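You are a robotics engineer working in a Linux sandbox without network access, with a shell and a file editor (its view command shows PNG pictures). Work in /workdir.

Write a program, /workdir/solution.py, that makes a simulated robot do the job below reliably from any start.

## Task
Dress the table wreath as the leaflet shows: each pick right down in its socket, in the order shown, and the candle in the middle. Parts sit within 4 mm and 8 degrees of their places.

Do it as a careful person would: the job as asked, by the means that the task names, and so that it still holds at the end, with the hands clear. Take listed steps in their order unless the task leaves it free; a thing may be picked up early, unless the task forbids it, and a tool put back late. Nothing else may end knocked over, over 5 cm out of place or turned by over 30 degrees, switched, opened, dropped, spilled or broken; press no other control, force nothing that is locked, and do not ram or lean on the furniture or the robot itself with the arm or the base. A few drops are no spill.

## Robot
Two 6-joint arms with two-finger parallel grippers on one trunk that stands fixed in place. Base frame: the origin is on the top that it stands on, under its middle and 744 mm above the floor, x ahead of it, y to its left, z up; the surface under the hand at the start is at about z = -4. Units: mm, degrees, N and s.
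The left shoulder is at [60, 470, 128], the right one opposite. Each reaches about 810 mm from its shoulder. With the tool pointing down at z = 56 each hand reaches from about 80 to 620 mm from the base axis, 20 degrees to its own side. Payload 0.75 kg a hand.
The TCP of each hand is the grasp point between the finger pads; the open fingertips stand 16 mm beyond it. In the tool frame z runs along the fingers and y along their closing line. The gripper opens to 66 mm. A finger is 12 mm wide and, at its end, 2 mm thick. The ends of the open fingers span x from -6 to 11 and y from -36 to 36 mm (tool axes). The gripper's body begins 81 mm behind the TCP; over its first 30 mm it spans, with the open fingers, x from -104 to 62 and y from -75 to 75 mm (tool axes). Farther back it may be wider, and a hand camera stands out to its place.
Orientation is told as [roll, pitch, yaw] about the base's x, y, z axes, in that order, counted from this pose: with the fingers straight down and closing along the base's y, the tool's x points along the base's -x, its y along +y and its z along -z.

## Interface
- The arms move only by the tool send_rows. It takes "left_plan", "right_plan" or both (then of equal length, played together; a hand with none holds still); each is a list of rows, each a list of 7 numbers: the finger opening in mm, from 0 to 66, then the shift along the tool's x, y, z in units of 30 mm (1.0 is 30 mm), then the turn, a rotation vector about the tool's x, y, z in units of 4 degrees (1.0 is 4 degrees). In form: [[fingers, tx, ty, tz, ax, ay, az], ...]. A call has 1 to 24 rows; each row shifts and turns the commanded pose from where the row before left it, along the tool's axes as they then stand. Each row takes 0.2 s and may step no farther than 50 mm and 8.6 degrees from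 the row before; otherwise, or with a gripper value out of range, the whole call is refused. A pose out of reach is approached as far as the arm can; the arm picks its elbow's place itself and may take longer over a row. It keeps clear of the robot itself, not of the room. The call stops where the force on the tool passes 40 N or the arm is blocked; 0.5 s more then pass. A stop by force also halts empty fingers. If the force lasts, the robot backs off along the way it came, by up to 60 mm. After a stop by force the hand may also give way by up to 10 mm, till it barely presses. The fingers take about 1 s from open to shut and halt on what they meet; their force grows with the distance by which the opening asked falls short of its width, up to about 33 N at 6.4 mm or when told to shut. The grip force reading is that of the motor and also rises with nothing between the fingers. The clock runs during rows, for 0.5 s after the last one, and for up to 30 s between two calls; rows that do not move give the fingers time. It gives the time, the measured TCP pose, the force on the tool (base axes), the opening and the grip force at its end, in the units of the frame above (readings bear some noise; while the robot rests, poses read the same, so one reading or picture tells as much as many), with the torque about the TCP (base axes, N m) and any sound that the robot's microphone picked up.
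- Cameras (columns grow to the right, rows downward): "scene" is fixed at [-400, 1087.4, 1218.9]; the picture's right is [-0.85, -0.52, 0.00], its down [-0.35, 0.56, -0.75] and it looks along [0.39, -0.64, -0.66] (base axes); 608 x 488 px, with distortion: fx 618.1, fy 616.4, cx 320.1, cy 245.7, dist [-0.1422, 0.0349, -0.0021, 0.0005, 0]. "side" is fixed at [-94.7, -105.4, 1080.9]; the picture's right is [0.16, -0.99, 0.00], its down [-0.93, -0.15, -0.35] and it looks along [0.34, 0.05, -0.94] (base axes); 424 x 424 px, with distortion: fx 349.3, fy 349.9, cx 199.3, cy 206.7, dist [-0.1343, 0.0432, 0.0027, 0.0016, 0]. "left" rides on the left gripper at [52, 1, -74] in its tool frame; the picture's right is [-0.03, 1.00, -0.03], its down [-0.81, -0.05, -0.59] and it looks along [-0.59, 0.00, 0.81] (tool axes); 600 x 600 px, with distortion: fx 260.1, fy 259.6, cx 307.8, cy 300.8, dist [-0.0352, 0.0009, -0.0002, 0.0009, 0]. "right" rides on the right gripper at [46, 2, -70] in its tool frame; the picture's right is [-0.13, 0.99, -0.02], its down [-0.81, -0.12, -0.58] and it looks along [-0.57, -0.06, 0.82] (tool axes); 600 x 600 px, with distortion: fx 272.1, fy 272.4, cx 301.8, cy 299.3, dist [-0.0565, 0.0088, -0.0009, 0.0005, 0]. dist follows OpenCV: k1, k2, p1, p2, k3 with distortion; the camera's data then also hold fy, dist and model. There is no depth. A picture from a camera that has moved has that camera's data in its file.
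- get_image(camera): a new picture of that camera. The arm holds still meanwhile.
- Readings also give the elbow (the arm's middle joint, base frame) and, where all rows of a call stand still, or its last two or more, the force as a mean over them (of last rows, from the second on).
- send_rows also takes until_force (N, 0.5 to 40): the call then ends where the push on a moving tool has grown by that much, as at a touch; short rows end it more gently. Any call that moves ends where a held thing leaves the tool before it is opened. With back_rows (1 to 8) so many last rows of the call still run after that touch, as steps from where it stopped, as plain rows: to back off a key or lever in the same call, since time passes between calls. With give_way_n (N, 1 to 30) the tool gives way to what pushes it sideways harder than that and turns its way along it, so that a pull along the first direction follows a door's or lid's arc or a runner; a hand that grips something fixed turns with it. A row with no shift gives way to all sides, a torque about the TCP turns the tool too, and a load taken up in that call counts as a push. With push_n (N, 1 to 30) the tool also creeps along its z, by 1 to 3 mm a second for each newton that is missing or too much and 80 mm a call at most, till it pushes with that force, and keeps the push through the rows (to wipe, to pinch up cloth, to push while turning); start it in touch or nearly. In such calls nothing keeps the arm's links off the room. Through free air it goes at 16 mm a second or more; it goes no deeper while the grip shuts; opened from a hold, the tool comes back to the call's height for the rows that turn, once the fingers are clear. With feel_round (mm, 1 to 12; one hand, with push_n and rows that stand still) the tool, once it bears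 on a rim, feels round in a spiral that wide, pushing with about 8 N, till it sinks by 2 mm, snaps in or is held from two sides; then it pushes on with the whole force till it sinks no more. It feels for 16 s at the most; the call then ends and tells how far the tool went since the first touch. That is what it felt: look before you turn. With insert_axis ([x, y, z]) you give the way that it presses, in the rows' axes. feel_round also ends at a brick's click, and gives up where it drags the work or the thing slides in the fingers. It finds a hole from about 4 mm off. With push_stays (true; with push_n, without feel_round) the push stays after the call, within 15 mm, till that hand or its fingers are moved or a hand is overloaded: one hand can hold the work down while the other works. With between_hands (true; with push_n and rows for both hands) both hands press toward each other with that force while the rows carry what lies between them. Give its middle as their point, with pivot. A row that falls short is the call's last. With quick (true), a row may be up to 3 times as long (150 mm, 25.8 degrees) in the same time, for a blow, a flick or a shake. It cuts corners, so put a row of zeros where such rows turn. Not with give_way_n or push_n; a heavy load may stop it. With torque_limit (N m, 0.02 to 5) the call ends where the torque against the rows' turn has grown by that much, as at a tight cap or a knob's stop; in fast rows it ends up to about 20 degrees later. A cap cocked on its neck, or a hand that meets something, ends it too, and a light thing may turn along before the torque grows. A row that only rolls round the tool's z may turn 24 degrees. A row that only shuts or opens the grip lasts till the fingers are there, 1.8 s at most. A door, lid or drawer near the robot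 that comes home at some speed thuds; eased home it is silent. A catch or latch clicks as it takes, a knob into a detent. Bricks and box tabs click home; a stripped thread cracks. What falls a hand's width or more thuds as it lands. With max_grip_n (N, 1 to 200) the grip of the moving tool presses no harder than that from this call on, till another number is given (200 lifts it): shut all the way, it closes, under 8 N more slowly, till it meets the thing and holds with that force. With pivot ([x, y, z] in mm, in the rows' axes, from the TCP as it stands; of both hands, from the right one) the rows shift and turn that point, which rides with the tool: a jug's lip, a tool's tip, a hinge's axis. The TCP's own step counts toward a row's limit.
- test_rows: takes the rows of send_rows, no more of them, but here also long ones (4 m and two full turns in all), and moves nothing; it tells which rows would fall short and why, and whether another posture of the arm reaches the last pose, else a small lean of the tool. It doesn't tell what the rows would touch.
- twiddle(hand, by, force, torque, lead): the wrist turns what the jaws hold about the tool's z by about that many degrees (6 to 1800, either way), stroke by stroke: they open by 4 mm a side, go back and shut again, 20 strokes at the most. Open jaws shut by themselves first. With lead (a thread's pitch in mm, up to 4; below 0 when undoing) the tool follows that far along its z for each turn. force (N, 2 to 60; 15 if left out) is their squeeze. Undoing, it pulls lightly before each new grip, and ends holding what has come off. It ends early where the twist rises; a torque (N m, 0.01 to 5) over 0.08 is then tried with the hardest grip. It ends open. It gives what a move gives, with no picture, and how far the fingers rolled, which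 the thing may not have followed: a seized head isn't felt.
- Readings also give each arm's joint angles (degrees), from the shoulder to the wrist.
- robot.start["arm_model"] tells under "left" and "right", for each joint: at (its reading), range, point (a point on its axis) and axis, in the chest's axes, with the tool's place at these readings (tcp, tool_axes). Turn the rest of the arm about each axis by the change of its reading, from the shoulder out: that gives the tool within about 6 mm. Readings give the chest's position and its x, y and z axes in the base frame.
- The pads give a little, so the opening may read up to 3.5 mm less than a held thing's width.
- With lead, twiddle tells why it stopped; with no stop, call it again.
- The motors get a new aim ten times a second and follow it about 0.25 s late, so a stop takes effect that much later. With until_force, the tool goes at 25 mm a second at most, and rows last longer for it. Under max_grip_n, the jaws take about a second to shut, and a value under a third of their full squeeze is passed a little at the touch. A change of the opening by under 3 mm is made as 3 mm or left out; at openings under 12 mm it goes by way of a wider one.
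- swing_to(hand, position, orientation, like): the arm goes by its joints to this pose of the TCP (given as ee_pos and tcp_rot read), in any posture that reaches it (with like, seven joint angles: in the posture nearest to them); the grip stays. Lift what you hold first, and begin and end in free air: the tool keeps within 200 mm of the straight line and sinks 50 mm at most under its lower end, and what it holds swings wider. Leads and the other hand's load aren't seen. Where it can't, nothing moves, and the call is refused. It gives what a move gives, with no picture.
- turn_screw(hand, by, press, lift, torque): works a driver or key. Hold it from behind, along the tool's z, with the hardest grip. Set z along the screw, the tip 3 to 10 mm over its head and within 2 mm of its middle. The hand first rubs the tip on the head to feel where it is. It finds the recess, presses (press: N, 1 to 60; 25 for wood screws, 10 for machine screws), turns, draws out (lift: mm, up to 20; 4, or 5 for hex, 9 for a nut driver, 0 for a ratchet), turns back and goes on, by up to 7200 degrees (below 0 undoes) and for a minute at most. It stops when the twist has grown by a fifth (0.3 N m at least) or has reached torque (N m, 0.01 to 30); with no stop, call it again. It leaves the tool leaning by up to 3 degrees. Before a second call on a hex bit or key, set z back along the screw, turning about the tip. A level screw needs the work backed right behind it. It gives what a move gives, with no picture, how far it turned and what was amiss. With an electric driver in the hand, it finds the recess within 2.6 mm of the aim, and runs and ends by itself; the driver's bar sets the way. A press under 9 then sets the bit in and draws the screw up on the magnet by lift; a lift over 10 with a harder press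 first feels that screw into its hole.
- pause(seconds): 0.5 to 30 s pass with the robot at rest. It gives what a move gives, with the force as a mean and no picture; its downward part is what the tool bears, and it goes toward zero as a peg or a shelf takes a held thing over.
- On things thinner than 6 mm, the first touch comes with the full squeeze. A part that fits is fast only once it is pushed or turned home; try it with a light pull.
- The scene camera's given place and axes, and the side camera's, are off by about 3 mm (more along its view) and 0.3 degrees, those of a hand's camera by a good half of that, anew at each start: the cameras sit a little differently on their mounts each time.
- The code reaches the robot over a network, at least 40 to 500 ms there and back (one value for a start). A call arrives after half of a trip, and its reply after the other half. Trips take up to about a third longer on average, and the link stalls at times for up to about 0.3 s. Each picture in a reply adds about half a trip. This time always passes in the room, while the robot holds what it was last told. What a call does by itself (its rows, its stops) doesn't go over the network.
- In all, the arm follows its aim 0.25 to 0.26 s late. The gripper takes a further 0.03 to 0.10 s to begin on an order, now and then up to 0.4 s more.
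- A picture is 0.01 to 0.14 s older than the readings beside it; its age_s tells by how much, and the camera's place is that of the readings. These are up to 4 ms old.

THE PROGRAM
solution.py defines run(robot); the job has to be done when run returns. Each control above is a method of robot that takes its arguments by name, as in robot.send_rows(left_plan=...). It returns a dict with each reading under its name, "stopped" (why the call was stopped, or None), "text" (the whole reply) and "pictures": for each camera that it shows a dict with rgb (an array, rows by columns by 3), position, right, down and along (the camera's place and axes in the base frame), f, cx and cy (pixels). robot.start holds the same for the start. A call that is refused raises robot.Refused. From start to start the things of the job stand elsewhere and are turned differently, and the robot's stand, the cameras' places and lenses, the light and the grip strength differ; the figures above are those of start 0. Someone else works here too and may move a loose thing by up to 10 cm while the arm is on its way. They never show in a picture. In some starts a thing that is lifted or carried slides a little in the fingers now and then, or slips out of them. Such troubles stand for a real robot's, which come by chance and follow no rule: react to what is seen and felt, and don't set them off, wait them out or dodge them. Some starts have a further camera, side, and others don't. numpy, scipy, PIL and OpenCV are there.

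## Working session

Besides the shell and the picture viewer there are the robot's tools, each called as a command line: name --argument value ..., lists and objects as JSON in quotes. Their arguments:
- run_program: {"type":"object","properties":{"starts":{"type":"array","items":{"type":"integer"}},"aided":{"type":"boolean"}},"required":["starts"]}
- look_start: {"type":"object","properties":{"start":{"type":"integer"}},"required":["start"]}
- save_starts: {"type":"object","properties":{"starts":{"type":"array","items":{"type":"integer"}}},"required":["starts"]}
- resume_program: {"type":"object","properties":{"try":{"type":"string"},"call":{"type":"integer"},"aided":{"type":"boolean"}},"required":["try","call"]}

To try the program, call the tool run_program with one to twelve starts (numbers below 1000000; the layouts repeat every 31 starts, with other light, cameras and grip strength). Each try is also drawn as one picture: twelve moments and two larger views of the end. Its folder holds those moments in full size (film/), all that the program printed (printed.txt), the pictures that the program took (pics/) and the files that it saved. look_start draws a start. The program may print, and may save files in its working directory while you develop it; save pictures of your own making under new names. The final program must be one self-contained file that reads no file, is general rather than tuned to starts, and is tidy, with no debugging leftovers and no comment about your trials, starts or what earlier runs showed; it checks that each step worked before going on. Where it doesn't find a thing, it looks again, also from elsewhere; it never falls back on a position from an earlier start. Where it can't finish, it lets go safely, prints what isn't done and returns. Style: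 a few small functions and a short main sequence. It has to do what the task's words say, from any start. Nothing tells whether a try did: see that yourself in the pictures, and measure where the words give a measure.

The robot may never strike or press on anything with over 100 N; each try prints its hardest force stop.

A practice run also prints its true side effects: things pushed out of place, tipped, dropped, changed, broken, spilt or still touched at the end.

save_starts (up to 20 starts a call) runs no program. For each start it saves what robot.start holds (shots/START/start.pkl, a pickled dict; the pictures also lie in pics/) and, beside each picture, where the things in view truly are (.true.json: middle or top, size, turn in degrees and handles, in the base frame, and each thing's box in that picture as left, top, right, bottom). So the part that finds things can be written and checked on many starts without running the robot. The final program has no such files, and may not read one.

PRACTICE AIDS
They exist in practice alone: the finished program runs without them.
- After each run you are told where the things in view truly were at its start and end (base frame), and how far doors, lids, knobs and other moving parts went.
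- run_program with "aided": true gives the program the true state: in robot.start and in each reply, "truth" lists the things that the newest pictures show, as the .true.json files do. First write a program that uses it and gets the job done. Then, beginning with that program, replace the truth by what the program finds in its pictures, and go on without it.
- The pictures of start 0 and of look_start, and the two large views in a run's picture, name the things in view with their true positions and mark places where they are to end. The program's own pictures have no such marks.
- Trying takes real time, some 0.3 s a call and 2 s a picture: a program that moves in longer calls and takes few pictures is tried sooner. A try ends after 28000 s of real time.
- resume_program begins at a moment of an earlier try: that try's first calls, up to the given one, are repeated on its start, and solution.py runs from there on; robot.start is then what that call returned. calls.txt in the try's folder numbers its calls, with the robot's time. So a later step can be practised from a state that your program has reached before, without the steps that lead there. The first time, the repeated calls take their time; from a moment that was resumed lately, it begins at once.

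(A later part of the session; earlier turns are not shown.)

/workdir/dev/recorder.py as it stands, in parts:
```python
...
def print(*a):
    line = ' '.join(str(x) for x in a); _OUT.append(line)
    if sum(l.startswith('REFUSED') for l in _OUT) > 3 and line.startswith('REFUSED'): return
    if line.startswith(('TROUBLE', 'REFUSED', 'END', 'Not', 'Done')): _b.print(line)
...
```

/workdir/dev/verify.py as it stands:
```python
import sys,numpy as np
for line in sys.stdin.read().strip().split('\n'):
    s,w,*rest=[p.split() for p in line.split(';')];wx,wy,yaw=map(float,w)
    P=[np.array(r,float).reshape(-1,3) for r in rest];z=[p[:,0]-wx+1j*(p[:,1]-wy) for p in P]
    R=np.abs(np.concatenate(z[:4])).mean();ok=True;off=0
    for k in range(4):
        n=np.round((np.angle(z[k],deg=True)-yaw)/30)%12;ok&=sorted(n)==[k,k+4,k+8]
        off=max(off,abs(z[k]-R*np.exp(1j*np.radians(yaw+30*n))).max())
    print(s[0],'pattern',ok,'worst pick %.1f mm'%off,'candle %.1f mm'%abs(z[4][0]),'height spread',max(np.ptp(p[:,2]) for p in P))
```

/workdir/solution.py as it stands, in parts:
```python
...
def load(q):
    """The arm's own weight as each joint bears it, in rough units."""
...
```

run_program --starts '[334,335,336,337,338,339,340,360]'

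```text
start 334: the program ran to its end; ended at 1187 s after 818 calls; force stops 0; side effects: none; picture: runs/039_start334/film.png
truly, at the start (base frame, mm): straw wreath middle [312.0, 113.0, 22.0], turned -64.0 degrees; pumpkin pick middle [52.0, 330.0, 30.0], turned -145.0 degrees; pine cone pick middle [147.0, -278.0, 13.0], turned 132.0 degrees; gourd pick middle [426.0, -207.0, 36.0], turned -170.0 degrees; heather pick middle [441.0, -93.0, 49.0], turned 65.0 degrees; pumpkin pick middle [490.0, -163.0, 34.0], turned -32.0 degrees; pine cone pick middle [292.0, 445.0, 43.0], turned 7.0 degrees; gourd pick middle [51.0, 174.0, 32.0], turned -22.0 degrees; heather pick middle [381.0, 373.0, 49.0], turned -161.0 degrees; pumpkin pick middle [304.0, 363.0, 34.0], turned 65.0 degrees; pine cone pick middle [368.0, 457.0, 43.0], turned -128.0 degrees; gourd pick middle [298.0, -345.0, 32.0], turned 135.0 degrees; heather pick middle [378.0, -136.0, 49.0], turned 25.0 degrees; pillar candle middle [231.0, -116.0, 37.0], turned 52.0 degrees; pick holder middle [402.0, -173.0, 10.0], turned -55.0 degrees; leaflet middle [612.0, 138.0, 134.0], turned -84.0 degrees
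truly, at the end (base frame, mm): straw wreath middle [312.0, 113.0, 22.0], turned -64.0 degrees; pumpkin pick middle [377.0, 208.0, 51.0], turned 122.0 degrees; pine cone pick middle [210.0, 62.0, 59.0], turned -158.0 degrees; gourd pick middle [426.0, 105.0, 52.0], turned 145.0 degrees; heather pick middle [305.0, -1.0, 66.0], turned 64.0 degrees; pumpkin pick middle [363.0, 10.0, 51.0], turned -137.0 degrees; pine cone pick middle [320.0, 226.0, 59.0], turned -63.0 degrees; gourd pick middle [263.0, 216.0, 52.0], turned 170.0 degrees; heather pick middle [415.0, 164.0, 66.0], turned 51.0 degrees; pumpkin pick middle [199.0, 120.0, 51.0], turned -108.0 degrees; pine cone pick middle [407.0, 51.0, 59.0], turned -133.0 degrees; gourd pick middle [249.0, 19.0, 52.0], turned 141.0 degrees; heather pick middle [218.0, 175.0, 66.0], turned 113.0 degrees; pillar candle middle [312.0, 112.0, 58.0], turned 158.0 degrees; pick holder middle [298.0, 404.0, 10.0], turned -81.0 degrees; oak stave middle [321.0, -798.0, 41.0], turned -82.0 degrees
Done: the wreath is dressed.

start 335: the program ran to its end; ended at 1204 s after 855 calls; force stops 0; side effects: none; picture: runs/039_start335/film.png
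truly, at the start (base frame, mm): straw wreath middle [396.0, 28.0, 17.0], turned -86.0 degrees; pumpkin pick middle [157.0, 236.0, 25.0], turned -178.0 degrees; pine cone pick middle [178.0, -235.0, 9.0], turned -162.0 degrees; gourd pick middle [359.0, 240.0, 30.0], turned 154.0 degrees; heather pick middle [520.0, -236.0, 43.0], turned 45.0 degrees; pumpkin pick middle [440.0, -307.0, 29.0], turned -78.0 degrees; pine cone pick middle [352.0, 316.0, 37.0], turned -98.0 degrees; gourd pick middle [376.0, -223.0, 30.0], turned 81.0 degrees; heather pick middle [430.0, 244.0, 43.0], turned -165.0 degrees; pumpkin pick middle [511.0, -315.0, 29.0], turned -24.0 degrees; pine cone pick middle [502.0, 333.0, 9.0], turned -2.0 degrees; gourd pick middle [68.0, 326.0, 26.0], turned -29.0 degrees; heather pick middle [450.0, -229.0, 43.0], turned -16.0 degrees; pillar candle middle [463.0, -451.0, 32.0], turned -83.0 degrees; pick holder middle [444.0, -269.0, 6.0], turned -96.0 degrees; pick holder middle [355.0, 278.0, 6.0], turned -85.0 degrees
truly, at the end (base frame, mm): straw wreath middle [396.0, 28.0, 17.0], turned -86.0 degrees; pumpkin pick middle [484.0, 86.0, 44.0], turned 76.0 degrees; pine cone pick middle [455.0, -60.0, 52.0], turned 84.0 degrees; gourd pick middle [389.0, 133.0, 46.0], turned 125.0 degrees; heather pick middle [337.0, 115.0, 58.0], turned 123.0 degrees; pumpkin pick middle [404.0, -77.0, 44.0], turned 162.0 degrees; pine cone pick middle [291.0, 20.0, 52.0], turned 100.0 degrees; gourd pick middle [491.0, -18.0, 46.0], turned 154.0 degrees; heather pick middle [502.0, 36.0, 58.0], turned 98.0 degrees; pumpkin pick middle [301.0, 74.0, 44.0], turned -81.0 degrees; pine cone pick middle [442.0, 124.0, 52.0], turned 73.0 degrees; gourd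 pick middle [308.0, -32.0, 46.0], turned -136.0 degrees; heather pick middle [351.0, -67.0, 58.0], turned 15.0 degrees; pillar candle middle [395.0, 27.0, 51.0], turned -3.0 degrees; pick holder middle [355.0, 278.0, 6.0], turned -85.0 degrees; pick holder middle [444.0, -269.0, 6.0], turned -96.0 degrees
Done: the wreath is dressed.

start 336: the program ran to its end; ended at 1116 s after 811 calls; force stops 0; side effects: none; picture: runs/039_start336/film.png
truly, at the start (base frame, mm): straw wreath middle [328.0, -96.0, 23.0], turned -101.0 degrees; pumpkin pick middle [202.0, -394.0, 31.0], turned 176.0 degrees; pine cone pick middle [425.0, -446.0, 43.0], turned 96.0 degrees; gourd pick middle [354.0, -432.0, 36.0], turned 166.0 degrees; heather pick middle [439.0, -368.0, 49.0], turned 19.0 degrees; pumpkin pick middle [359.0, 132.0, 35.0], turned -154.0 degrees; pine cone pick middle [371.0, 207.0, 43.0], turned -99.0 degrees; gourd pick middle [411.0, 323.0, 32.0], turned -86.0 degrees; heather pick middle [518.0, 187.0, 11.0], turned -6.0 degrees; pumpkin pick middle [287.0, 143.0, 35.0], turned 27.0 degrees; pine cone pick middle [551.0, 268.0, 15.0], turned -79.0 degrees; gourd pick middle [283.0, -419.0, 36.0], turned -19.0 degrees; heather pick middle [370.0, -355.0, 49.0], turned -21.0 degrees; pillar candle middle [91.0, -273.0, 38.0], turned 16.0 degrees; pick holder middle [365.0, 169.0, 12.0], turned -100.0 degrees; pick holder middle [361.0, -394.0, 12.0], turned -101.0 degrees
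truly, at the end (base frame, mm): straw wreath middle [328.0, -96.0, 23.0], turned -101.0 degrees; pumpkin pick middle [308.0, -200.0, 50.0], turned -94.0 degrees; pine cone pick middle [361.0, -195.0, 58.0], turned 2.0 degrees; gourd pick middle [408.0, -165.0, 52.0], turned -170.0 degrees; heather pick middle [431.0, -116.0, 64.0], turned 162.0 degrees; pumpkin pick middle [247.0, -27.0, 50.0], turned 76.0 degrees; pine cone pick middle [398.0, -16.0, 58.0], turned -10.0 degrees; gourd pick middle [347.0, 8.0, 52.0], turned -140.0 degrees; heather pick middle [259.0, -178.0, 64.0], turned 9.0 degrees; pumpkin pick middle [427.0, -61.0, 50.0], turned 32.0 degrees; pine cone pick middle [223.0, -76.0, 58.0], turned -20.0 degrees; gourd pick middle [228.0, -131.0, 52.0], turned -179.0 degrees; heather pick middle [291.0, 4.0, 64.0], turned 61.0 degrees; pillar candle middle [328.0, -96.0, 57.0], turned -174.0 degrees; pick holder middle [361.0, -394.0, 12.0], turned -101.0 degrees; pick holder middle [365.0, 169.0, 12.0], turned -100.0 degrees
Done: the wreath is dressed.

start 337: the program ran to its end; ended at 1331 s after 1021 calls; force stops 0; side effects: none; picture: runs/039_start337/film.png
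truly, at the start (base frame, mm): straw wreath middle [348.0, 6.0, 19.0], turned -83.0 degrees; pumpkin pick middle [434.0, 295.0, 32.0], turned 102.0 degrees; pine cone pick middle [239.0, -258.0, 35.0], turned -125.0 degrees; gourd pick middle [362.0, 326.0, 33.0], turned 140.0 degrees; heather pick middle [453.0, -258.0, 26.0], turned -83.0 degrees; pumpkin pick middle [328.0, -292.0, 32.0], turned -45.0 degrees; pine cone pick middle [290.0, 358.0, 41.0], turned -18.0 degrees; gourd pick middle [117.0, -66.0, 29.0], turned 73.0 degrees; heather pick middle [512.0, 195.0, 5.0], turned 12.0 degrees; pumpkin pick middle [506.0, -333.0, 21.0], turned -79.0 degrees; pine cone pick middle [329.0, 249.0, 41.0], turned -2.0 degrees; gourd pick middle [236.0, 322.0, 29.0], turned 42.0 degrees; heather pick middle [335.0, -211.0, 47.0], turned -13.0 degrees; pillar candle middle [315.0, -376.0, 35.0], turned 131.0 degrees; pick holder middle [330.0, -251.0, 7.0], turned -93.0 degrees; pick holder middle [345.0, 288.0, 7.0], turned -114.0 degrees
truly, at the end (base frame, mm): straw wreath middle [348.0, 6.0, 19.0], turned -83.0 degrees; pumpkin pick middle [438.0, 76.0, 48.0], turned 136.0 degrees; pine cone pick middle [418.0, -86.0, 57.0], turned -126.0 degrees; gourd pick middle [332.0, 120.0, 50.0], turned -80.0 degrees; heather pick middle [304.0, -102.0, 64.0], turned 170.0 degrees; pumpkin pick middle [242.0, 51.0, 48.0], turned -85.0 degrees; pine cone pick middle [233.0, -9.0, 57.0], turned 175.0 degrees; gourd pick middle [455.0, -38.0, 50.0], turned 11.0 degrees; heather pick middle [460.0, 22.0, 64.0], turned -8.0 degrees; pumpkin pick middle [363.0, -108.0, 48.0], turned 154.0 degrees; pine cone pick middle [391.0, 112.0, 57.0], turned 98.0 degrees; gourd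 pick middle [257.0, -64.0, 50.0], turned -53.0 degrees; heather pick middle [278.0, 96.0, 64.0], turned -104.0 degrees; pillar candle middle [348.0, 6.0, 56.0], turned 119.0 degrees; pick holder middle [345.0, 288.0, 7.0], turned -114.0 degrees; pick holder middle [330.0, -251.0, 7.0], turned -93.0 degrees
Done: the wreath is dressed.

start 338: the program ran to its end; ended at 1748 s after 1166 calls; force stops 0; side effects: none; picture: runs/039_start338/film.png
truly, at the start (base frame, mm): straw wreath middle [387.0, 83.0, 17.0], turned -85.0 degrees; pumpkin pick middle [137.0, 338.0, 24.0], turned -144.0 degrees; pine cone pick middle [317.0, -332.0, 36.0], turned -117.0 degrees; gourd pick middle [379.0, 268.0, 30.0], turned -80.0 degrees; heather pick middle [516.0, -134.0, 4.0], turned 18.0 degrees; pumpkin pick middle [445.0, 349.0, 28.0], turned -99.0 degrees; pine cone pick middle [374.0, 344.0, 36.0], turned 32.0 degrees; gourd pick middle [243.0, -247.0, 26.0], turned 84.0 degrees; heather pick middle [450.0, 276.0, 42.0], turned -166.0 degrees; pumpkin pick middle [527.0, -233.0, 24.0], turned 76.0 degrees; pine cone pick middle [372.0, -287.0, 36.0], turned 159.0 degrees; gourd pick middle [201.0, 263.0, 26.0], turned 72.0 degrees; heather pick middle [324.0, -231.0, 42.0], turned 29.0 degrees; pillar candle middle [181.0, -362.0, 31.0], turned -172.0 degrees; pick holder middle [376.0, 306.0, 6.0], turned -86.0 degrees; pick holder middle [348.0, -257.0, 6.0], turned -51.0 degrees
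truly, at the end (base frame, mm): straw wreath middle [387.0, 83.0, 17.0], turned -85.0 degrees; pumpkin pick middle [292.0, 127.0, 43.0], turned 7.0 degrees; pine cone pick middle [447.0, -3.0, 51.0], turned 155.0 degrees; gourd pick middle [378.0, 187.0, 45.0], turned -88.0 degrees; heather pick middle [327.0, 167.0, 57.0], turned -9.0 degrees; pumpkin pick middle [472.0, 143.0, 43.0], turned -68.0 degrees; pine cone pick middle [429.0, 178.0, 51.0], turned -10.0 degrees; gourd pick middle [302.0, 23.0, 45.0], turned -129.0 degrees; heather pick middle [491.0, 92.0, 57.0], turned -148.0 degrees; pumpkin pick middle [397.0, -20.0, 43.0], turned 7.0 degrees; pine cone pick middle [283.0, 73.0, 51.0], turned 103.0 degrees; gourd pick middle [482.0, 39.0, 45.0], turned -62.0 degrees; heather pick middle [343.0, -12.0, 57.0], turned -98.0 degrees; pillar candle middle [387.0, 83.0, 50.0], turned 57.0 degrees; pick holder middle [376.0, 307.0, 6.0], turned -86.0 degrees; pick holder middle [351.0, -256.0, 6.0], turned -53.0 degrees
Trouble: the heather sits badly in the hand.
Trouble: stopped (right hand): the held thing left the tool; the commanded pose is now the measured one.
Done: the wreath is dressed.

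start 339: the program ran to its end; ended at 1198 s after 924 calls; force stops 0; side effects: none; picture: runs/039_start339/film.png
truly, at the start (base frame, mm): straw wreath middle [300.0, -45.0, 22.0], turned -107.0 degrees; pumpkin pick middle [60.0, 201.0, 29.0], turned -41.0 degrees; pine cone pick middle [101.0, -302.0, 41.0], turned 70.0 degrees; gourd pick middle [170.0, -317.0, 34.0], turned -35.0 degrees; heather pick middle [445.0, -247.0, 9.0], turned -13.0 degrees; pumpkin pick middle [329.0, 201.0, 33.0], turned -45.0 degrees; pine cone pick middle [116.0, -228.0, 41.0], turned 167.0 degrees; gourd pick middle [350.0, 273.0, 34.0], turned -18.0 degrees; heather pick middle [485.0, 149.0, 9.0], turned 120.0 degrees; pumpkin pick middle [298.0, -339.0, 29.0], turned -124.0 degrees; pine cone pick middle [261.0, 221.0, 41.0], turned 41.0 degrees; gourd pick middle [418.0, 252.0, 34.0], turned 162.0 degrees; heather pick middle [184.0, -241.0, 47.0], turned -22.0 degrees; pillar candle middle [239.0, -444.0, 36.0], turned -175.0 degrees; pick holder middle [340.0, 237.0, 11.0], turned -107.0 degrees; pick holder middle [177.0, -280.0, 11.0], turned -102.0 degrees
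truly, at the end (base frame, mm): straw wreath middle [300.0, -45.0, 22.0], turned -107.0 degrees; pumpkin pick middle [229.0, 30.0, 48.0], turned 14.0 degrees; pine cone pick middle [323.0, -146.0, 56.0], turned 113.0 degrees; gourd pick middle [371.0, -120.0, 50.0], turned -180.0 degrees; heather pick middle [399.0, -76.0, 62.0], turned 171.0 degrees; pumpkin pick middle [401.0, -21.0, 48.0], turned 6.0 degrees; pine cone pick middle [375.0, 26.0, 56.0], turned -45.0 degrees; gourd pick middle [199.0, -69.0, 50.0], turned -9.0 degrees; heather pick middle [224.0, -116.0, 62.0], turned 29.0 degrees; pumpkin pick middle [270.0, -144.0, 48.0], turned -98.0 degrees; pine cone pick middle [202.0, -15.0, 56.0], turned -107.0 degrees; gourd pick middle [329.0, 54.0, 50.0], turned -69.0 degrees; heather pick middle [277.0, 55.0, 62.0], turned -159.0 degrees; pillar candle middle [300.0, -46.0, 55.0], turned 177.0 degrees; pick holder middle [177.0, -280.0, 11.0], turned -102.0 degrees; pick holder middle [339.0, 237.0, 11.0], turned -107.0 degrees
Done: the wreath is dressed.

start 340: the program ran to its end; ended at 1380 s after 902 calls; force stops 0; side effects: none; picture: runs/039_start340/film.png
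truly, at the start (base frame, mm): straw wreath middle [271.0, -55.0, 23.0], turned -108.0 degrees; pumpkin pick middle [191.0, -500.0, 31.0], turned -164.0 degrees; pine cone pick middle [88.0, -271.0, 15.0], turned -129.0 degrees; gourd pick middle [337.0, -367.0, 36.0], turned 10.0 degrees; heather pick middle [357.0, -292.0, 48.0], turned 32.0 degrees; pumpkin pick middle [343.0, 259.0, 35.0], turned 15.0 degrees; pine cone pick middle [187.0, 220.0, 43.0], turned -8.0 degrees; gourd pick middle [78.0, -91.0, 32.0], turned -14.0 degrees; heather pick middle [397.0, 148.0, 11.0], turned 163.0 degrees; pumpkin pick middle [255.0, 203.0, 35.0], turned 165.0 degrees; pine cone pick middle [274.0, 276.0, 43.0], turned -86.0 degrees; gourd pick middle [268.0, -350.0, 36.0], turned -71.0 degrees; heather pick middle [289.0, -275.0, 48.0], turned -24.0 degrees; pillar candle middle [379.0, 370.0, 38.0], turned -110.0 degrees; leaflet middle [590.0, -14.0, 133.0], turned -106.0 degrees; pick holder middle [277.0, -313.0, 12.0], turned -104.0 degrees
truly, at the end (base frame, mm): straw wreath middle [271.0, -55.0, 23.0], turned -108.0 degrees; pumpkin pick middle [239.0, -154.0, 50.0], turned 11.0 degrees; pine cone pick middle [292.0, -157.0, 58.0], turned 67.0 degrees; gourd pick middle [169.0, -76.0, 51.0], turned 14.0 degrees; heather pick middle [193.0, -122.0, 64.0], turned -146.0 degrees; pumpkin pick middle [373.0, -33.0, 50.0], turned 49.0 degrees; pine cone pick middle [174.0, -21.0, 58.0], turned -152.0 degrees; gourd pick middle [304.0, 45.0, 51.0], turned 117.0 degrees; heather pick middle [251.0, 49.0, 64.0], turned -47.0 degrees; pumpkin pick middle [202.0, 24.0, 50.0], turned -135.0 degrees; pine cone pick middle [349.0, 15.0, 58.0], turned 11.0 degrees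; gourd pick middle [341.0, -133.0, 51.0], turned 176.0 degrees; heather pick middle [369.0, -88.0, 64.0], turned 106.0 degrees; pillar candle middle [271.0, -54.0, 56.0], turned 70.0 degrees; pick holder middle [277.0, -313.0, 12.0], turned -104.0 degrees; pick holder middle [265.0, 240.0, 12.0], turned -104.0 degrees
Done: the wreath is dressed.

start 360: the program ran to its end; ended at 1806 s after 1204 calls; force stops 0; side effects: none; picture: runs/039_start360/film.png
truly, at the start (base frame, mm): straw wreath middle [301.0, -8.0, 24.0], turned -64.0 degrees; pumpkin pick middle [305.0, -410.0, 32.0], turned 168.0 degrees; pine cone pick middle [133.0, -253.0, 16.0], turned -98.0 degrees; gourd pick middle [420.0, -316.0, 38.0], turned 70.0 degrees; heather pick middle [548.0, -205.0, 11.0], turned -116.0 degrees; pumpkin pick middle [279.0, 313.0, 36.0], turned -71.0 degrees; pine cone pick middle [287.0, 235.0, 44.0], turned -102.0 degrees; gourd pick middle [327.0, -261.0, 38.0], turned 157.0 degrees; heather pick middle [416.0, 255.0, 11.0], turned -5.0 degrees; pumpkin pick middle [514.0, -356.0, 32.0], turned -71.0 degrees; pine cone pick middle [456.0, 314.0, 16.0], turned -172.0 degrees; gourd pick middle [140.0, 256.0, 34.0], turned 46.0 degrees; heather pick middle [395.0, -238.0, 50.0], turned 6.0 degrees; pillar candle middle [42.0, 333.0, 39.0], turned 35.0 degrees; pick holder middle [409.0, -278.0, 13.0], turned -74.0 degrees; pick holder middle [283.0, 274.0, 13.0], turned -84.0 degrees
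truly, at the end (base frame, mm): straw wreath middle [301.0, -8.0, 24.0], turned -64.0 degrees; pumpkin pick middle [194.0, 0.0, 52.0], turned -175.0 degrees; pine cone pick middle [204.0, -55.0, 60.0], turned -159.0 degrees; gourd pick middle [241.0, -97.0, 53.0], turned 115.0 degrees; heather pick middle [294.0, -118.0, 66.0], turned 135.0 degrees; pumpkin pick middle [363.0, 81.0, 52.0], turned 49.0 degrees; pine cone pick middle [311.0, 100.0, 60.0], turned 17.0 degrees; gourd pick middle [409.0, -17.0, 53.0], turned 168.0 degrees; heather pick middle [400.0, 40.0, 66.0], turned 11.0 degrees; pumpkin pick middle [348.0, -106.0, 52.0], turned -101.0 degrees; pine cone pick middle [391.0, -69.0, 60.0], turned -22.0 degrees; gourd pick middle [254.0, 89.0, 53.0], turned 66.0 degrees; heather pick middle [212.0, 53.0, 66.0], turned 8.0 degrees; pillar candle middle [301.0, -8.0, 59.0], turned -139.0 degrees; pick holder middle [282.0, 274.0, 13.0], turned -84.0 degrees; pick holder middle [409.0, -278.0, 13.0], turned -74.0 degrees
Trouble: the pumpkin is not where it was.
Trouble: a move was refused (it found no way there; nothing moved).
Trouble: the heather is not where it was.
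Done: the wreath is dressed.
```

```bash
cd /workdir && python3 dev/verify.py <<'E'
334;312 113 -64;377 208 51 363 10 51 199 120 51;210 62 59 320 226 59 407 51 59;426 105 52 263 216 52 249 19 52;305 -1 66 415 164 66 218 175 66;312 112 58
335;396 28 -86;484 86 44 404 -77 44 301 74 44;455 -60 52 291 20 52 442 124 52;389 133 46 491 -18 46 308 -32 46;337 115 58 502 36 58 351 -67 58;395 27 51
336;328 -96 -101;308 -200 50 247 -27 50 427 -61 50;361 -195 58 398 -16 58 223 -76 58;408 -165 52 347 8 52 228 -131 52;431 -116 64 259 -178 64 291 4 64;328 -96 57
337;348 6 -83;438 76 48 242 51 48 363 -108 48;418 -86 57 233 -9 57 391 112 57;332 120 50 455 -38 50 257 -64 50;304 -102 64 460 22 64 278 96 64;348 6 56
338;387 83 -85;292 127 43 472 143 43 397 -20 43;447 -3 51 429 178 51 283 73 51;378 187 45 302 23 45 482 39 45;327 167 57 491 92 57 343 -12 57;387 83 50
339;300 -45 -107;229 30 48 401 -21 48 270 -144 48;323 -146 56 375 26 56 202 -15 56;371 -120 50 199 -69 50 329 54 50;399 -76 62 224 -116 62 277 55 62;300 -46 55
340;271 -55 -108;239 -154 50 373 -33 50 202 24 50;292 -157 58 174 -21 58 349 15 58;169 -76 51 304 45 51 341 -133 51;193 -122 64 251 49 64 369 -88 64;271 -54 56
360;301 -8 -64;194 0 52 363 81 52 348 -106 52;204 -55 60 311 100 60 391 -69 60;241 -97 53 409 -17 53 254 89 53;294 -118 66 400 40 66 212 53 66;301 -8 59
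E
python3 - <<'E'
import cv2,glob,numpy as np
rows=[]
for s in (334,340):
    f=sorted(glob.glob(f'/workdir/runs/039_start{s}/film/*.png'));rows.append(np.hstack([cv2.imread(f[0]),cv2.imread(f[-1])]))
cv2.imwrite('/workdir/dev/a.png',np.vstack(rows))
E
```

```text
334 pattern True worst pick 1.8 mm candle 1.0 mm height spread 0.0
335 pattern True worst pick 1.3 mm candle 1.4 mm height spread 0.0
336 pattern True worst pick 2.5 mm candle 0.0 mm height spread 0.0
337 pattern True worst pick 2.9 mm candle 0.0 mm height spread 0.0
338 pattern True worst pick 2.1 mm candle 0.0 mm height spread 0.0
339 pattern True worst pick 1.2 mm candle 1.0 mm height spread 0.0
340 pattern True worst pick 2.8 mm candle 1.0 mm height spread 0.0
360 pattern True worst pick 2.4 mm candle 0.0 mm height spread 0.0
```

View /workdir/dev/a.png

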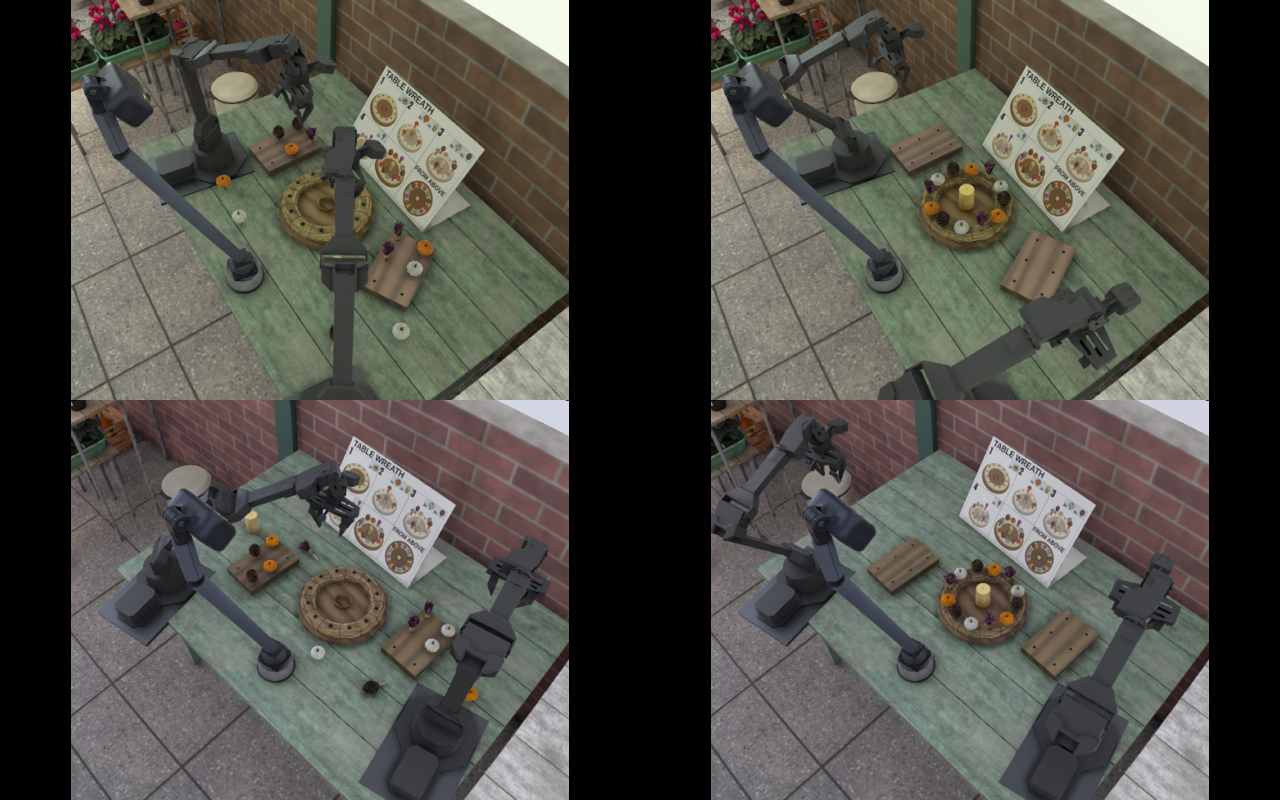

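run_program --starts '[341,342,344,347,349,351,353,354]'

```text
start 341: the program ran to its end; ended at 1093 s after 820 calls; force stops 0; side effects: none; picture: runs/040_start341/film.png
truly, at the start (base frame, mm): straw wreath middle [266.0, -15.0, 21.0], turned -73.0 degrees; pumpkin pick middle [65.0, 307.0, 28.0], turned -102.0 degrees; pine cone pick middle [217.0, -506.0, 11.0], turned 36.0 degrees; gourd pick middle [301.0, -328.0, 34.0], turned -89.0 degrees; heather pick middle [361.0, -236.0, 47.0], turned 64.0 degrees; pumpkin pick middle [265.0, 207.0, 32.0], turned -61.0 degrees; pine cone pick middle [256.0, 286.0, 41.0], turned -13.0 degrees; gourd pick middle [98.0, -248.0, 30.0], turned 68.0 degrees; heather pick middle [337.0, 214.0, 47.0], turned -163.0 degrees; pumpkin pick middle [374.0, -316.0, 32.0], turned -54.0 degrees; pine cone pick middle [497.0, 256.0, 12.0], turned 84.0 degrees; gourd pick middle [153.0, -367.0, 30.0], turned 40.0 degrees; heather pick middle [289.0, -248.0, 47.0], turned 0.0 degrees; pillar candle middle [16.0, 122.0, 35.0], turned -132.0 degrees; leaflet middle [583.0, -60.0, 122.0], turned -91.0 degrees; pick holder middle [294.0, -290.0, 9.0], turned -80.0 degrees
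truly, at the end (base frame, mm): straw wreath middle [266.0, -15.0, 21.0], turned -73.0 degrees; pumpkin pick middle [339.0, 65.0, 48.0], turned 117.0 degrees; pine cone pick middle [164.0, -47.0, 56.0], turned 2.0 degrees; gourd pick middle [371.0, -38.0, 50.0], turned -104.0 degrees; heather pick middle [186.0, 60.0, 62.0], turned -165.0 degrees; pumpkin pick middle [161.0, 9.0, 48.0], turned 138.0 degrees; pine cone pick middle [345.0, -89.0, 56.0], turned -159.0 degrees; gourd pick middle [193.0, -94.0, 50.0], turned 33.0 degrees; heather pick middle [370.0, 19.0, 62.0], turned 62.0 degrees; pumpkin pick middle [299.0, -118.0, 48.0], turned -162.0 degrees; pine cone pick middle [290.0, 91.0, 56.0], turned 64.0 degrees; gourd pick middle [234.0, 89.0, 50.0], turned -151.0 degrees; heather pick middle [244.0, -119.0, 62.0], turned -124.0 degrees; pillar candle middle [267.0, -14.0, 55.0], turned -78.0 degrees; pick holder middle [294.0, -290.0, 9.0], turned -80.0 degrees; pick holder middle [260.0, 247.0, 9.0], turned -83.0 degrees
Done: the wreath is dressed.

start 342: the program ran to its end; ended at 3245 s after 2156 calls; force stops 0; side effects: none; picture: runs/040_start342/film.png
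truly, at the start (base frame, mm): straw wreath middle [351.0, -18.0, 15.0], turned -75.0 degrees; pumpkin pick middle [324.0, -414.0, 23.0], turned 175.0 degrees; pine cone pick middle [67.0, -265.0, 6.0], turned 97.0 degrees; gourd pick middle [422.0, 343.0, 28.0], turned -157.0 degrees; heather pick middle [425.0, -236.0, 41.0], turned 12.0 degrees; pumpkin pick middle [351.0, -313.0, 26.0], turned -139.0 degrees; pine cone pick middle [423.0, -315.0, 35.0], turned -94.0 degrees; gourd pick middle [212.0, 301.0, 24.0], turned -175.0 degrees; heather pick middle [454.0, 178.0, 37.0], turned -172.0 degrees; pumpkin pick middle [410.0, 266.0, 26.0], turned -122.0 degrees; pine cone pick middle [493.0, 331.0, 35.0], turned -106.0 degrees; gourd pick middle [303.0, 267.0, 24.0], turned -79.0 degrees; heather pick middle [355.0, -233.0, 40.0], turned -12.0 degrees; pillar candle middle [123.0, -119.0, 29.0], turned -65.0 degrees; pick holder middle [352.0, -274.0, 4.0], turned -92.0 degrees; pick holder middle [416.0, 304.0, 4.0], turned -99.0 degrees
truly, at the end (base frame, mm): straw wreath middle [351.0, -18.0, 15.0], turned -75.0 degrees; pumpkin pick middle [378.0, -121.0, 42.0], turned 78.0 degrees; pine cone pick middle [425.0, -93.0, 50.0], turned 122.0 degrees; gourd pick middle [453.0, -46.0, 43.0], turned 88.0 degrees; heather pick middle [276.0, 58.0, 56.0], turned 51.0 degrees; pumpkin pick middle [250.0, 11.0, 42.0], turned -29.0 degrees; pine cone pick middle [249.0, -45.0, 50.0], turned -96.0 degrees; gourd pick middle [325.0, 85.0, 43.0], turned 148.0 degrees; heather pick middle [454.0, 178.0, 37.0], turned -172.0 degrees; pumpkin pick middle [427.0, 57.0, 42.0], turned -158.0 degrees; pine cone pick middle [380.0, 83.0, 50.0], turned -32.0 degrees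; gourd pick middle [276.0, -92.0, 43.0], turned -132.0 degrees; heather pick middle [322.0, -120.0, 56.0], turned -129.0 degrees; pillar candle middle [351.0, -17.0, 49.0], turned -36.0 degrees; pick holder middle [352.0, -274.0, 4.0], turned -92.0 degrees; pick holder middle [415.0, 305.0, 4.0], turned -99.0 degrees
Trouble: there is no way to take a heather to its place.
Trouble: there is no way to take a heather to its place.
Trouble: there is no way to take a heather to its place.
Trouble: there is no way to take a heather to its place.
Trouble: there is no way to take a heather to its place.
Trouble: there is no way to take a heather to its place.
Trouble: there is no way to take a heather to its place.
Trouble: there is no way to take a heather to its place.
Trouble: there is no way to take a heather to its place.
Trouble: there is no way to take a heather to its place.
Trouble: there is no way to take a heather to its place.
Trouble: there is no way to take a heather to its place.
Trouble: there is no way to take a heather to its place.
Trouble: there is no way to take a heather to its place.
Trouble: there is no way to take a heather to its place.
Trouble: there is no way to take a heather to its place.
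Trouble: there is no way to take a heather to its place.
Trouble: there is no way to take a heather to its place.
Trouble: there is no way to take a heather to its place.
Trouble: there is no way to take a heather to its place.
Trouble: there is no way to take a heather to its place.
Not done: 1 x heather.

start 344: the program ran to its end; ended at 1251 s after 929 calls; force stops 0; side effects: none; picture: runs/040_start344/film.png
truly, at the start (base frame, mm): straw wreath middle [321.0, -18.0, 24.0], turned -105.0 degrees; pumpkin pick middle [264.0, -425.0, 32.0], turned 79.0 degrees; pine cone pick middle [112.0, -273.0, 15.0], turned 45.0 degrees; gourd pick middle [387.0, 284.0, 37.0], turned 42.0 degrees; heather pick middle [387.0, -229.0, 50.0], turned 48.0 degrees; pumpkin pick middle [313.0, -309.0, 35.0], turned 66.0 degrees; pine cone pick middle [366.0, 209.0, 44.0], turned 64.0 degrees; gourd pick middle [279.0, 415.0, 33.0], turned -109.0 degrees; heather pick middle [386.0, 158.0, 24.0], turned -168.0 degrees; pumpkin pick middle [386.0, -309.0, 35.0], turned 58.0 degrees; pine cone pick middle [582.0, 258.0, 15.0], turned -91.0 degrees; gourd pick middle [295.0, 228.0, 37.0], turned -18.0 degrees; heather pick middle [316.0, -228.0, 50.0], turned -19.0 degrees; pillar candle middle [157.0, -171.0, 39.0], turned 109.0 degrees; pick holder middle [313.0, -269.0, 13.0], turned -90.0 degrees; pick holder middle [377.0, 246.0, 13.0], turned -106.0 degrees
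truly, at the end (base frame, mm): straw wreath middle [321.0, -18.0, 24.0], turned -105.0 degrees; pumpkin pick middle [424.0, 9.0, 51.0], turned 82.0 degrees; pine cone pick middle [349.0, -123.0, 60.0], turned 88.0 degrees; gourd pick middle [349.0, 85.0, 53.0], turned 165.0 degrees; heather pick middle [426.0, -46.0, 65.0], turned 90.0 degrees; pumpkin pick middle [292.0, -122.0, 51.0], turned -94.0 degrees; pine cone pick middle [217.0, 10.0, 60.0], turned 60.0 degrees; gourd pick middle [217.0, -46.0, 53.0], turned 135.0 degrees; heather pick middle [243.0, -94.0, 65.0], turned -127.0 degrees; pumpkin pick middle [245.0, 58.0, 51.0], turned -26.0 degrees; pine cone pick middle [398.0, 57.0, 60.0], turned 62.0 degrees; gourd pick middle [397.0, -95.0, 53.0], turned -136.0 degrees; heather pick middle [292.0, 84.0, 65.0], turned 51.0 degrees; pillar candle middle [320.0, -18.0, 58.0], turned 147.0 degrees; pick holder middle [313.0, -269.0, 13.0], turned -90.0 degrees; pick holder middle [377.0, 246.0, 13.0], turned -106.0 degrees
Trouble: the candle is not where it was.
Done: the wreath is dressed.

start 347: the program ran to its end; ended at 1206 s after 839 calls; force stops 0; side effects: none; picture: runs/040_start347/film.png
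truly, at the start (base frame, mm): straw wreath middle [250.0, -81.0, 22.0], turned -75.0 degrees; pumpkin pick middle [84.0, 285.0, 30.0], turned 42.0 degrees; pine cone pick middle [400.0, -351.0, 43.0], turned 95.0 degrees; gourd pick middle [246.0, 243.0, 36.0], turned -73.0 degrees; heather pick middle [388.0, -268.0, 50.0], turned 40.0 degrees; pumpkin pick middle [325.0, 251.0, 34.0], turned -176.0 degrees; pine cone pick middle [256.0, 160.0, 43.0], turned -106.0 degrees; gourd pick middle [58.0, -258.0, 32.0], turned -2.0 degrees; heather pick middle [331.0, 168.0, 50.0], turned -164.0 degrees; pumpkin pick middle [246.0, -378.0, 34.0], turned 153.0 degrees; pine cone pick middle [323.0, -364.0, 43.0], turned -5.0 degrees; gourd pick middle [67.0, 193.0, 32.0], turned 95.0 degrees; heather pick middle [311.0, -284.0, 50.0], turned 0.0 degrees; pillar candle middle [166.0, -377.0, 38.0], turned -136.0 degrees; leaflet middle [536.0, 7.0, 125.0], turned -78.0 degrees; pick holder middle [316.0, -323.0, 10.0], turned -80.0 degrees
truly, at the end (base frame, mm): straw wreath middle [250.0, -81.0, 22.0], turned -75.0 degrees; pumpkin pick middle [332.0, 0.0, 51.0], turned -150.0 degrees; pine cone pick middle [280.0, 29.0, 60.0], turned 12.0 degrees; gourd pick middle [169.0, -163.0, 53.0], turned -10.0 degrees; heather pick middle [361.0, -52.0, 66.0], turned 72.0 degrees; pumpkin pick middle [139.0, -52.0, 51.0], turned 149.0 degrees; pine cone pick middle [139.0, -111.0, 60.0], turned 123.0 degrees; gourd pick middle [362.0, -111.0, 53.0], turned 119.0 degrees; heather pick middle [169.0, 0.0, 66.0], turned 37.0 degrees; pumpkin pick middle [280.0, -192.0, 51.0], turned 36.0 degrees; pine cone pick middle [332.0, -163.0, 60.0], turned -57.0 degrees; gourd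 pick middle [220.0, 30.0, 53.0], turned 135.0 degrees; heather pick middle [221.0, -194.0, 66.0], turned 30.0 degrees; pillar candle middle [250.0, -82.0, 59.0], turned -38.0 degrees; pick holder middle [315.0, -323.0, 10.0], turned -80.0 degrees; pick holder middle [251.0, 201.0, 10.0], turned -84.0 degrees
Trouble: a move was refused (it found no way there; nothing moved).
Done: the wreath is dressed.

start 349: the program ran to its end; ended at 1394 s after 854 calls; force stops 0; side effects: none; picture: runs/040_start349/film.png
truly, at the start (base frame, mm): straw wreath middle [252.0, -1.0, 20.0], turned -100.0 degrees; pumpkin pick middle [33.0, 295.0, 28.0], turned -65.0 degrees; pine cone pick middle [216.0, 206.0, 41.0], turned -83.0 degrees; gourd pick middle [186.0, -309.0, 34.0], turned 106.0 degrees; heather pick middle [386.0, -216.0, 22.0], turned -60.0 degrees; pumpkin pick middle [285.0, 298.0, 32.0], turned 96.0 degrees; pine cone pick middle [207.0, 289.0, 41.0], turned 147.0 degrees; gourd pick middle [2.0, -164.0, 30.0], turned -143.0 degrees; heather pick middle [408.0, 315.0, 6.0], turned 44.0 degrees; pumpkin pick middle [422.0, -337.0, 28.0], turned 159.0 degrees; pine cone pick middle [138.0, 198.0, 41.0], turned 55.0 degrees; gourd pick middle [264.0, -300.0, 34.0], turned 176.0 degrees; heather pick middle [257.0, -220.0, 48.0], turned -13.0 degrees; pillar candle middle [306.0, -475.0, 36.0], turned 157.0 degrees; leaflet middle [540.0, 11.0, 137.0], turned -87.0 degrees; pick holder middle [259.0, -259.0, 8.0], turned -84.0 degrees
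truly, at the end (base frame, mm): straw wreath middle [252.0, -1.0, 20.0], turned -100.0 degrees; pumpkin pick middle [361.0, 37.0, 49.0], turned 52.0 degrees; pine cone pick middle [291.0, -109.0, 58.0], turned -63.0 degrees; gourd pick middle [144.0, -40.0, 51.0], turned -79.0 degrees; heather pick middle [214.0, 106.0, 64.0], turned 126.0 degrees; pumpkin pick middle [164.0, 73.0, 49.0], turned 107.0 degrees; pine cone pick middle [139.0, 19.0, 58.0], turned 165.0 degrees; gourd pick middle [273.0, 111.0, 51.0], turned 58.0 degrees; heather pick middle [178.0, -88.0, 64.0], turned -55.0 degrees; pumpkin pick middle [232.0, -115.0, 49.0], turned 48.0 degrees; pine cone pick middle [327.0, 86.0, 58.0], turned 35.0 degrees; gourd pick middle [339.0, -75.0, 51.0], turned 120.0 degrees; heather pick middle [364.0, -23.0, 64.0], turned 34.0 degrees; pillar candle middle [251.0, -2.0, 57.0], turned -58.0 degrees; pick holder middle [259.0, -259.0, 8.0], turned -84.0 degrees; pick holder middle [212.0, 248.0, 8.0], turned -84.0 degrees
Trouble: the candle is not where it was.
Done: the wreath is dressed.

start 351: the program ran to its end; ended at 1302 s after 975 calls; force stops 0; side effects: none; picture: runs/040_start351/film.png
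truly, at the start (base frame, mm): straw wreath middle [247.0, 49.0, 18.0], turned -89.0 degrees; pumpkin pick middle [174.0, -174.0, 29.0], turned -78.0 degrees; pine cone pick middle [19.0, -306.0, 10.0], turned 62.0 degrees; gourd pick middle [318.0, 238.0, 30.0], turned -87.0 degrees; heather pick middle [379.0, -256.0, 6.0], turned 157.0 degrees; pumpkin pick middle [301.0, -267.0, 29.0], turned -127.0 degrees; pine cone pick middle [232.0, -257.0, 37.0], turned -175.0 degrees; gourd pick middle [340.0, 308.0, 30.0], turned 119.0 degrees; heather pick middle [382.0, 215.0, 42.0], turned 172.0 degrees; pumpkin pick middle [406.0, 287.0, 29.0], turned -159.0 degrees; pine cone pick middle [274.0, 329.0, 37.0], turned -148.0 degrees; gourd pick middle [266.0, -443.0, 27.0], turned -94.0 degrees; heather pick middle [243.0, -181.0, 42.0], turned -4.0 degrees; pillar candle middle [103.0, 258.0, 32.0], turned -125.0 degrees; pick holder middle [329.0, 273.0, 7.0], turned -108.0 degrees; leaflet middle [569.0, -29.0, 121.0], turned -95.0 degrees
truly, at the end (base frame, mm): straw wreath middle [247.0, 49.0, 18.0], turned -89.0 degrees; pumpkin pick middle [158.0, 98.0, 44.0], turned 31.0 degrees; pine cone pick middle [146.0, 46.0, 52.0], turned 158.0 degrees; gourd pick middle [245.0, 151.0, 45.0], turned -104.0 degrees; heather pick middle [197.0, -40.0, 57.0], turned -121.0 degrees; pumpkin pick middle [249.0, -53.0, 44.0], turned 59.0 degrees; pine cone pick middle [299.0, -39.0, 52.0], turned 72.0 degrees; gourd pick middle [335.0, 0.0, 45.0], turned 150.0 degrees; heather pick middle [192.0, 136.0, 57.0], turned 136.0 degrees; pumpkin pick middle [334.0, 101.0, 44.0], turned -115.0 degrees; pine cone pick middle [295.0, 138.0, 52.0], turned 138.0 degrees;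 gourd pick middle [159.0, -4.0, 45.0], turned 135.0 degrees; heather pick middle [348.0, 51.0, 57.0], turned -28.0 degrees; pillar candle middle [247.0, 49.0, 50.0], turned -81.0 degrees; pick holder middle [329.0, 273.0, 7.0], turned -108.0 degrees; pick holder middle [238.0, -219.0, 7.0], turned -98.0 degrees
Trouble: the pine cone is not where it was.
Done: the wreath is dressed.

start 353: the program ran to its end; ended at 1371 s after 943 calls; force stops 0; side effects: none; picture: runs/040_start353/film.png
truly, at the start (base frame, mm): straw wreath middle [393.0, -50.0, 26.0], turned -93.0 degrees; pumpkin pick middle [199.0, 154.0, 35.0], turned -158.0 degrees; pine cone pick middle [185.0, -235.0, 17.0], turned 7.0 degrees; gourd pick middle [468.0, -378.0, 41.0], turned 166.0 degrees; heather pick middle [473.0, -289.0, 55.0], turned 5.0 degrees; pumpkin pick middle [387.0, -373.0, 39.0], turned 73.0 degrees; pine cone pick middle [377.0, 277.0, 48.0], turned 92.0 degrees; gourd pick middle [250.0, -320.0, 37.0], turned -96.0 degrees; heather pick middle [548.0, 179.0, 12.0], turned -36.0 degrees; pumpkin pick middle [397.0, 192.0, 39.0], turned 45.0 degrees; pine cone pick middle [456.0, 295.0, 48.0], turned 110.0 degrees; gourd pick middle [284.0, 182.0, 35.0], turned -91.0 degrees; heather pick middle [395.0, -285.0, 55.0], turned -14.0 degrees; pillar candle middle [367.0, -442.0, 42.0], turned -161.0 degrees; pick holder middle [387.0, 235.0, 14.0], turned -77.0 degrees; pick holder middle [390.0, -330.0, 14.0], turned -93.0 degrees
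truly, at the end (base frame, mm): straw wreath middle [393.0, -50.0, 26.0], turned -93.0 degrees; pumpkin pick middle [294.0, 16.0, 56.0], turned 85.0 degrees; pine cone pick middle [445.0, -156.0, 66.0], turned 78.0 degrees; gourd pick middle [491.0, -115.0, 58.0], turned 173.0 degrees; heather pick middle [338.0, 57.0, 72.0], turned 66.0 degrees; pumpkin pick middle [386.0, -169.0, 56.0], turned -19.0 degrees; pine cone pick middle [458.0, 49.0, 66.0], turned 43.0 degrees; gourd pick middle [288.0, -103.0, 58.0], turned -125.0 degrees; heather pick middle [513.0, -57.0, 72.0], turned 40.0 degrees; pumpkin pick middle [499.0, 4.0, 56.0], turned -43.0 degrees; pine cone pick middle [274.0, -42.0, 66.0], turned 89.0 degrees; gourd pick middle [400.0, 69.0, 58.0], turned -118.0 degrees; heather pick middle [329.0, -149.0, 72.0], turned -126.0 degrees; pillar candle middle [392.0, -50.0, 64.0], turned 16.0 degrees; pick holder middle [390.0, -330.0, 14.0], turned -94.0 degrees; pick holder middle [387.0, 235.0, 14.0], turned -77.0 degrees
Trouble: stopped in row 4 (left hand): the held thing left the tool; the commanded pose is now the measured one.
Trouble: the heather sits badly in the hand.
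Done: the wreath is dressed.

start 354: the program ran to its end; ended at 1493 s after 904 calls; force stops 0; side effects: none; picture: runs/040_start354/film.png
truly, at the start (base frame, mm): straw wreath middle [271.0, 48.0, 17.0], turned -105.0 degrees; pumpkin pick middle [364.0, -369.0, 24.0], turned -66.0 degrees; pine cone pick middle [157.0, -215.0, 8.0], turned -37.0 degrees; gourd pick middle [308.0, -224.0, 30.0], turned 47.0 degrees; heather pick middle [486.0, -199.0, 4.0], turned -110.0 degrees; pumpkin pick middle [378.0, -228.0, 28.0], turned -40.0 degrees; pine cone pick middle [223.0, 356.0, 36.0], turned 113.0 degrees; gourd pick middle [240.0, -146.0, 30.0], turned 135.0 degrees; heather pick middle [376.0, 349.0, 4.0], turned -172.0 degrees; pumpkin pick middle [242.0, 282.0, 28.0], turned 128.0 degrees; pine cone pick middle [332.0, 444.0, 8.0], turned -108.0 degrees; gourd pick middle [173.0, 265.0, 30.0], turned -160.0 degrees; heather pick middle [313.0, -150.0, 42.0], turned -6.0 degrees; pillar candle middle [63.0, 291.0, 31.0], turned 31.0 degrees; leaflet middle [568.0, 121.0, 133.0], turned -80.0 degrees; pick holder middle [232.0, 319.0, 6.0], turned -76.0 degrees
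truly, at the end (base frame, mm): straw wreath middle [271.0, 48.0, 17.0], turned -105.0 degrees; pumpkin pick middle [196.0, 121.0, 43.0], turned -107.0 degrees; pine cone pick middle [300.0, -53.0, 51.0], turned 75.0 degrees; gourd pick middle [345.0, -24.0, 45.0], turned -81.0 degrees; heather pick middle [372.0, 21.0, 57.0], turned -171.0 degrees; pumpkin pick middle [245.0, -53.0, 43.0], turned -131.0 degrees; pine cone pick middle [343.0, 123.0, 51.0], turned -124.0 degrees; gourd pick middle [171.0, 21.0, 45.0], turned -114.0 degrees; heather pick middle [242.0, 147.0, 57.0], turned -36.0 degrees; pumpkin pick middle [371.0, 76.0, 43.0], turned 7.0 degrees; pine cone pick middle [170.0, 75.0, 51.0], turned -62.0 degrees; gourd pick middle [297.0, 149.0, 45.0], turned 4.0 degrees; heather pick middle [198.0, -26.0, 57.0], turned 12.0 degrees; pillar candle middle [270.0, 49.0, 50.0], turned -126.0 degrees; pick holder middle [232.0, 320.0, 6.0], turned -76.0 degrees; pick holder middle [309.0, -187.0, 6.0], turned -93.0 degrees
Done: the wreath is dressed.
```

```bash
cd /workdir && cp solution.py dev/final_040.py && python3 dev/verify.py <<'E'
341;266 -15 -73;339 65 48 161 9 48 299 -118 48;164 -47 56 345 -89 56 290 91 56;371 -38 50 193 -94 50 234 89 50;186 60 62 370 19 62 244 -119 62;267 -14 55
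344;321 -18 -105;424 9 51 292 -122 51 245 58 51;349 -123 60 217 10 60 398 57 60;349 85 53 217 -46 53 397 -95 53;426 -46 65 243 -94 65 292 84 65;320 -18 58
347;250 -81 -75;332 0 51 139 -52 51 280 -192 51;280 29 60 139 -111 60 332 -163 60;169 -163 53 362 -111 53 220 30 53;361 -52 66 169 0 66 221 -194 66;250 -82 59
349;252 -1 -100;361 37 49 164 73 49 232 -115 49;291 -109 58 139 19 58 327 86 58;144 -40 51 273 111 51 339 -75 51;214 106 64 178 -88 64 364 -23 64;251 -2 57
351;247 49 -89;158 98 44 249 -53 44 334 101 44;146 46 52 299 -39 52 295 138 52;245 151 45 335 0 45 159 -4 45;197 -40 57 192 136 57 348 51 57;247 49 50
353;393 -50 -93;294 16 56 386 -169 56 499 4 56;445 -156 66 458 49 66 274 -42 66;491 -115 58 288 -103 58 400 69 58;338 57 72 513 -57 72 329 -149 72;392 -50 64
354;271 48 -105;196 121 43 245 -53 43 371 76 43;300 -53 51 343 123 51 170 75 51;345 -24 45 171 21 45 297 149 45;372 21 57 242 147 57 198 -26 57;270 49 50
E
python3 - <<'E'
import cv2,glob,json,numpy as np,os
d='/workdir/runs/040_start342';P=np.array([454,178,37.])
c=[]
for f in glob.glob(d+'/pics/*.png'):
    if int(os.path.basename(f).split('_')[0])>900: continue
    j=json.load(open(f[:-3]+'json'));v=P-j['position'];l=np.array([v@j['right'],v@j['down'],v@j['along']])
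    u=l[:2]/l[2]*j['f']+[j['cx'],j['cy']]
    if l[2]>0 and 60<u[0]<540 and 40<u[1]<240: c.append((np.linalg.norm(v),f,u,v/np.linalg.norm(v)))
c.sort(key=lambda x:x[0]);ims=[];dirs=[]
for D,f,u,v in c:
    if all(v@w<0.95 for w in dirs) and len(ims)<3:
        dirs.append(v);s=int(2*270*130/D);ims.append(cv2.resize(cv2.getRectSubPix(cv2.imread(f),(s,s),tuple(map(float,u))),(400,400),interpolation=cv2.INTER_CUBIC));print(f,round(D),v.round(2))
cv2.imwrite('/workdir/dev/a.png',np.hstack(ims))
E
```

```text
341 pattern True worst pick 2.7 mm candle 1.4 mm height spread 0.0
344 pattern True worst pick 2.3 mm candle 1.0 mm height spread 0.0
347 pattern True worst pick 1.9 mm candle 1.0 mm height spread 0.0
349 pattern True worst pick 2.3 mm candle 1.4 mm height spread 0.0
351 pattern True worst pick 2.6 mm candle 0.0 mm height spread 0.0
353 pattern True worst pick 1.9 mm candle 1.0 mm height spread 0.0
354 pattern True worst pick 2.6 mm candle 1.4 mm height spread 0.0
/workdir/runs/040_start342/pics/184_left.png 191 [ 0.65  0.51 -0.56]
/workdir/runs/040_start342/pics/030_left.png 328 [ 0.54  0.27 -0.8 ]
/workdir/runs/040_start342/pics/016_left.png 363 [ 0.34 -0.2  -0.92]
```

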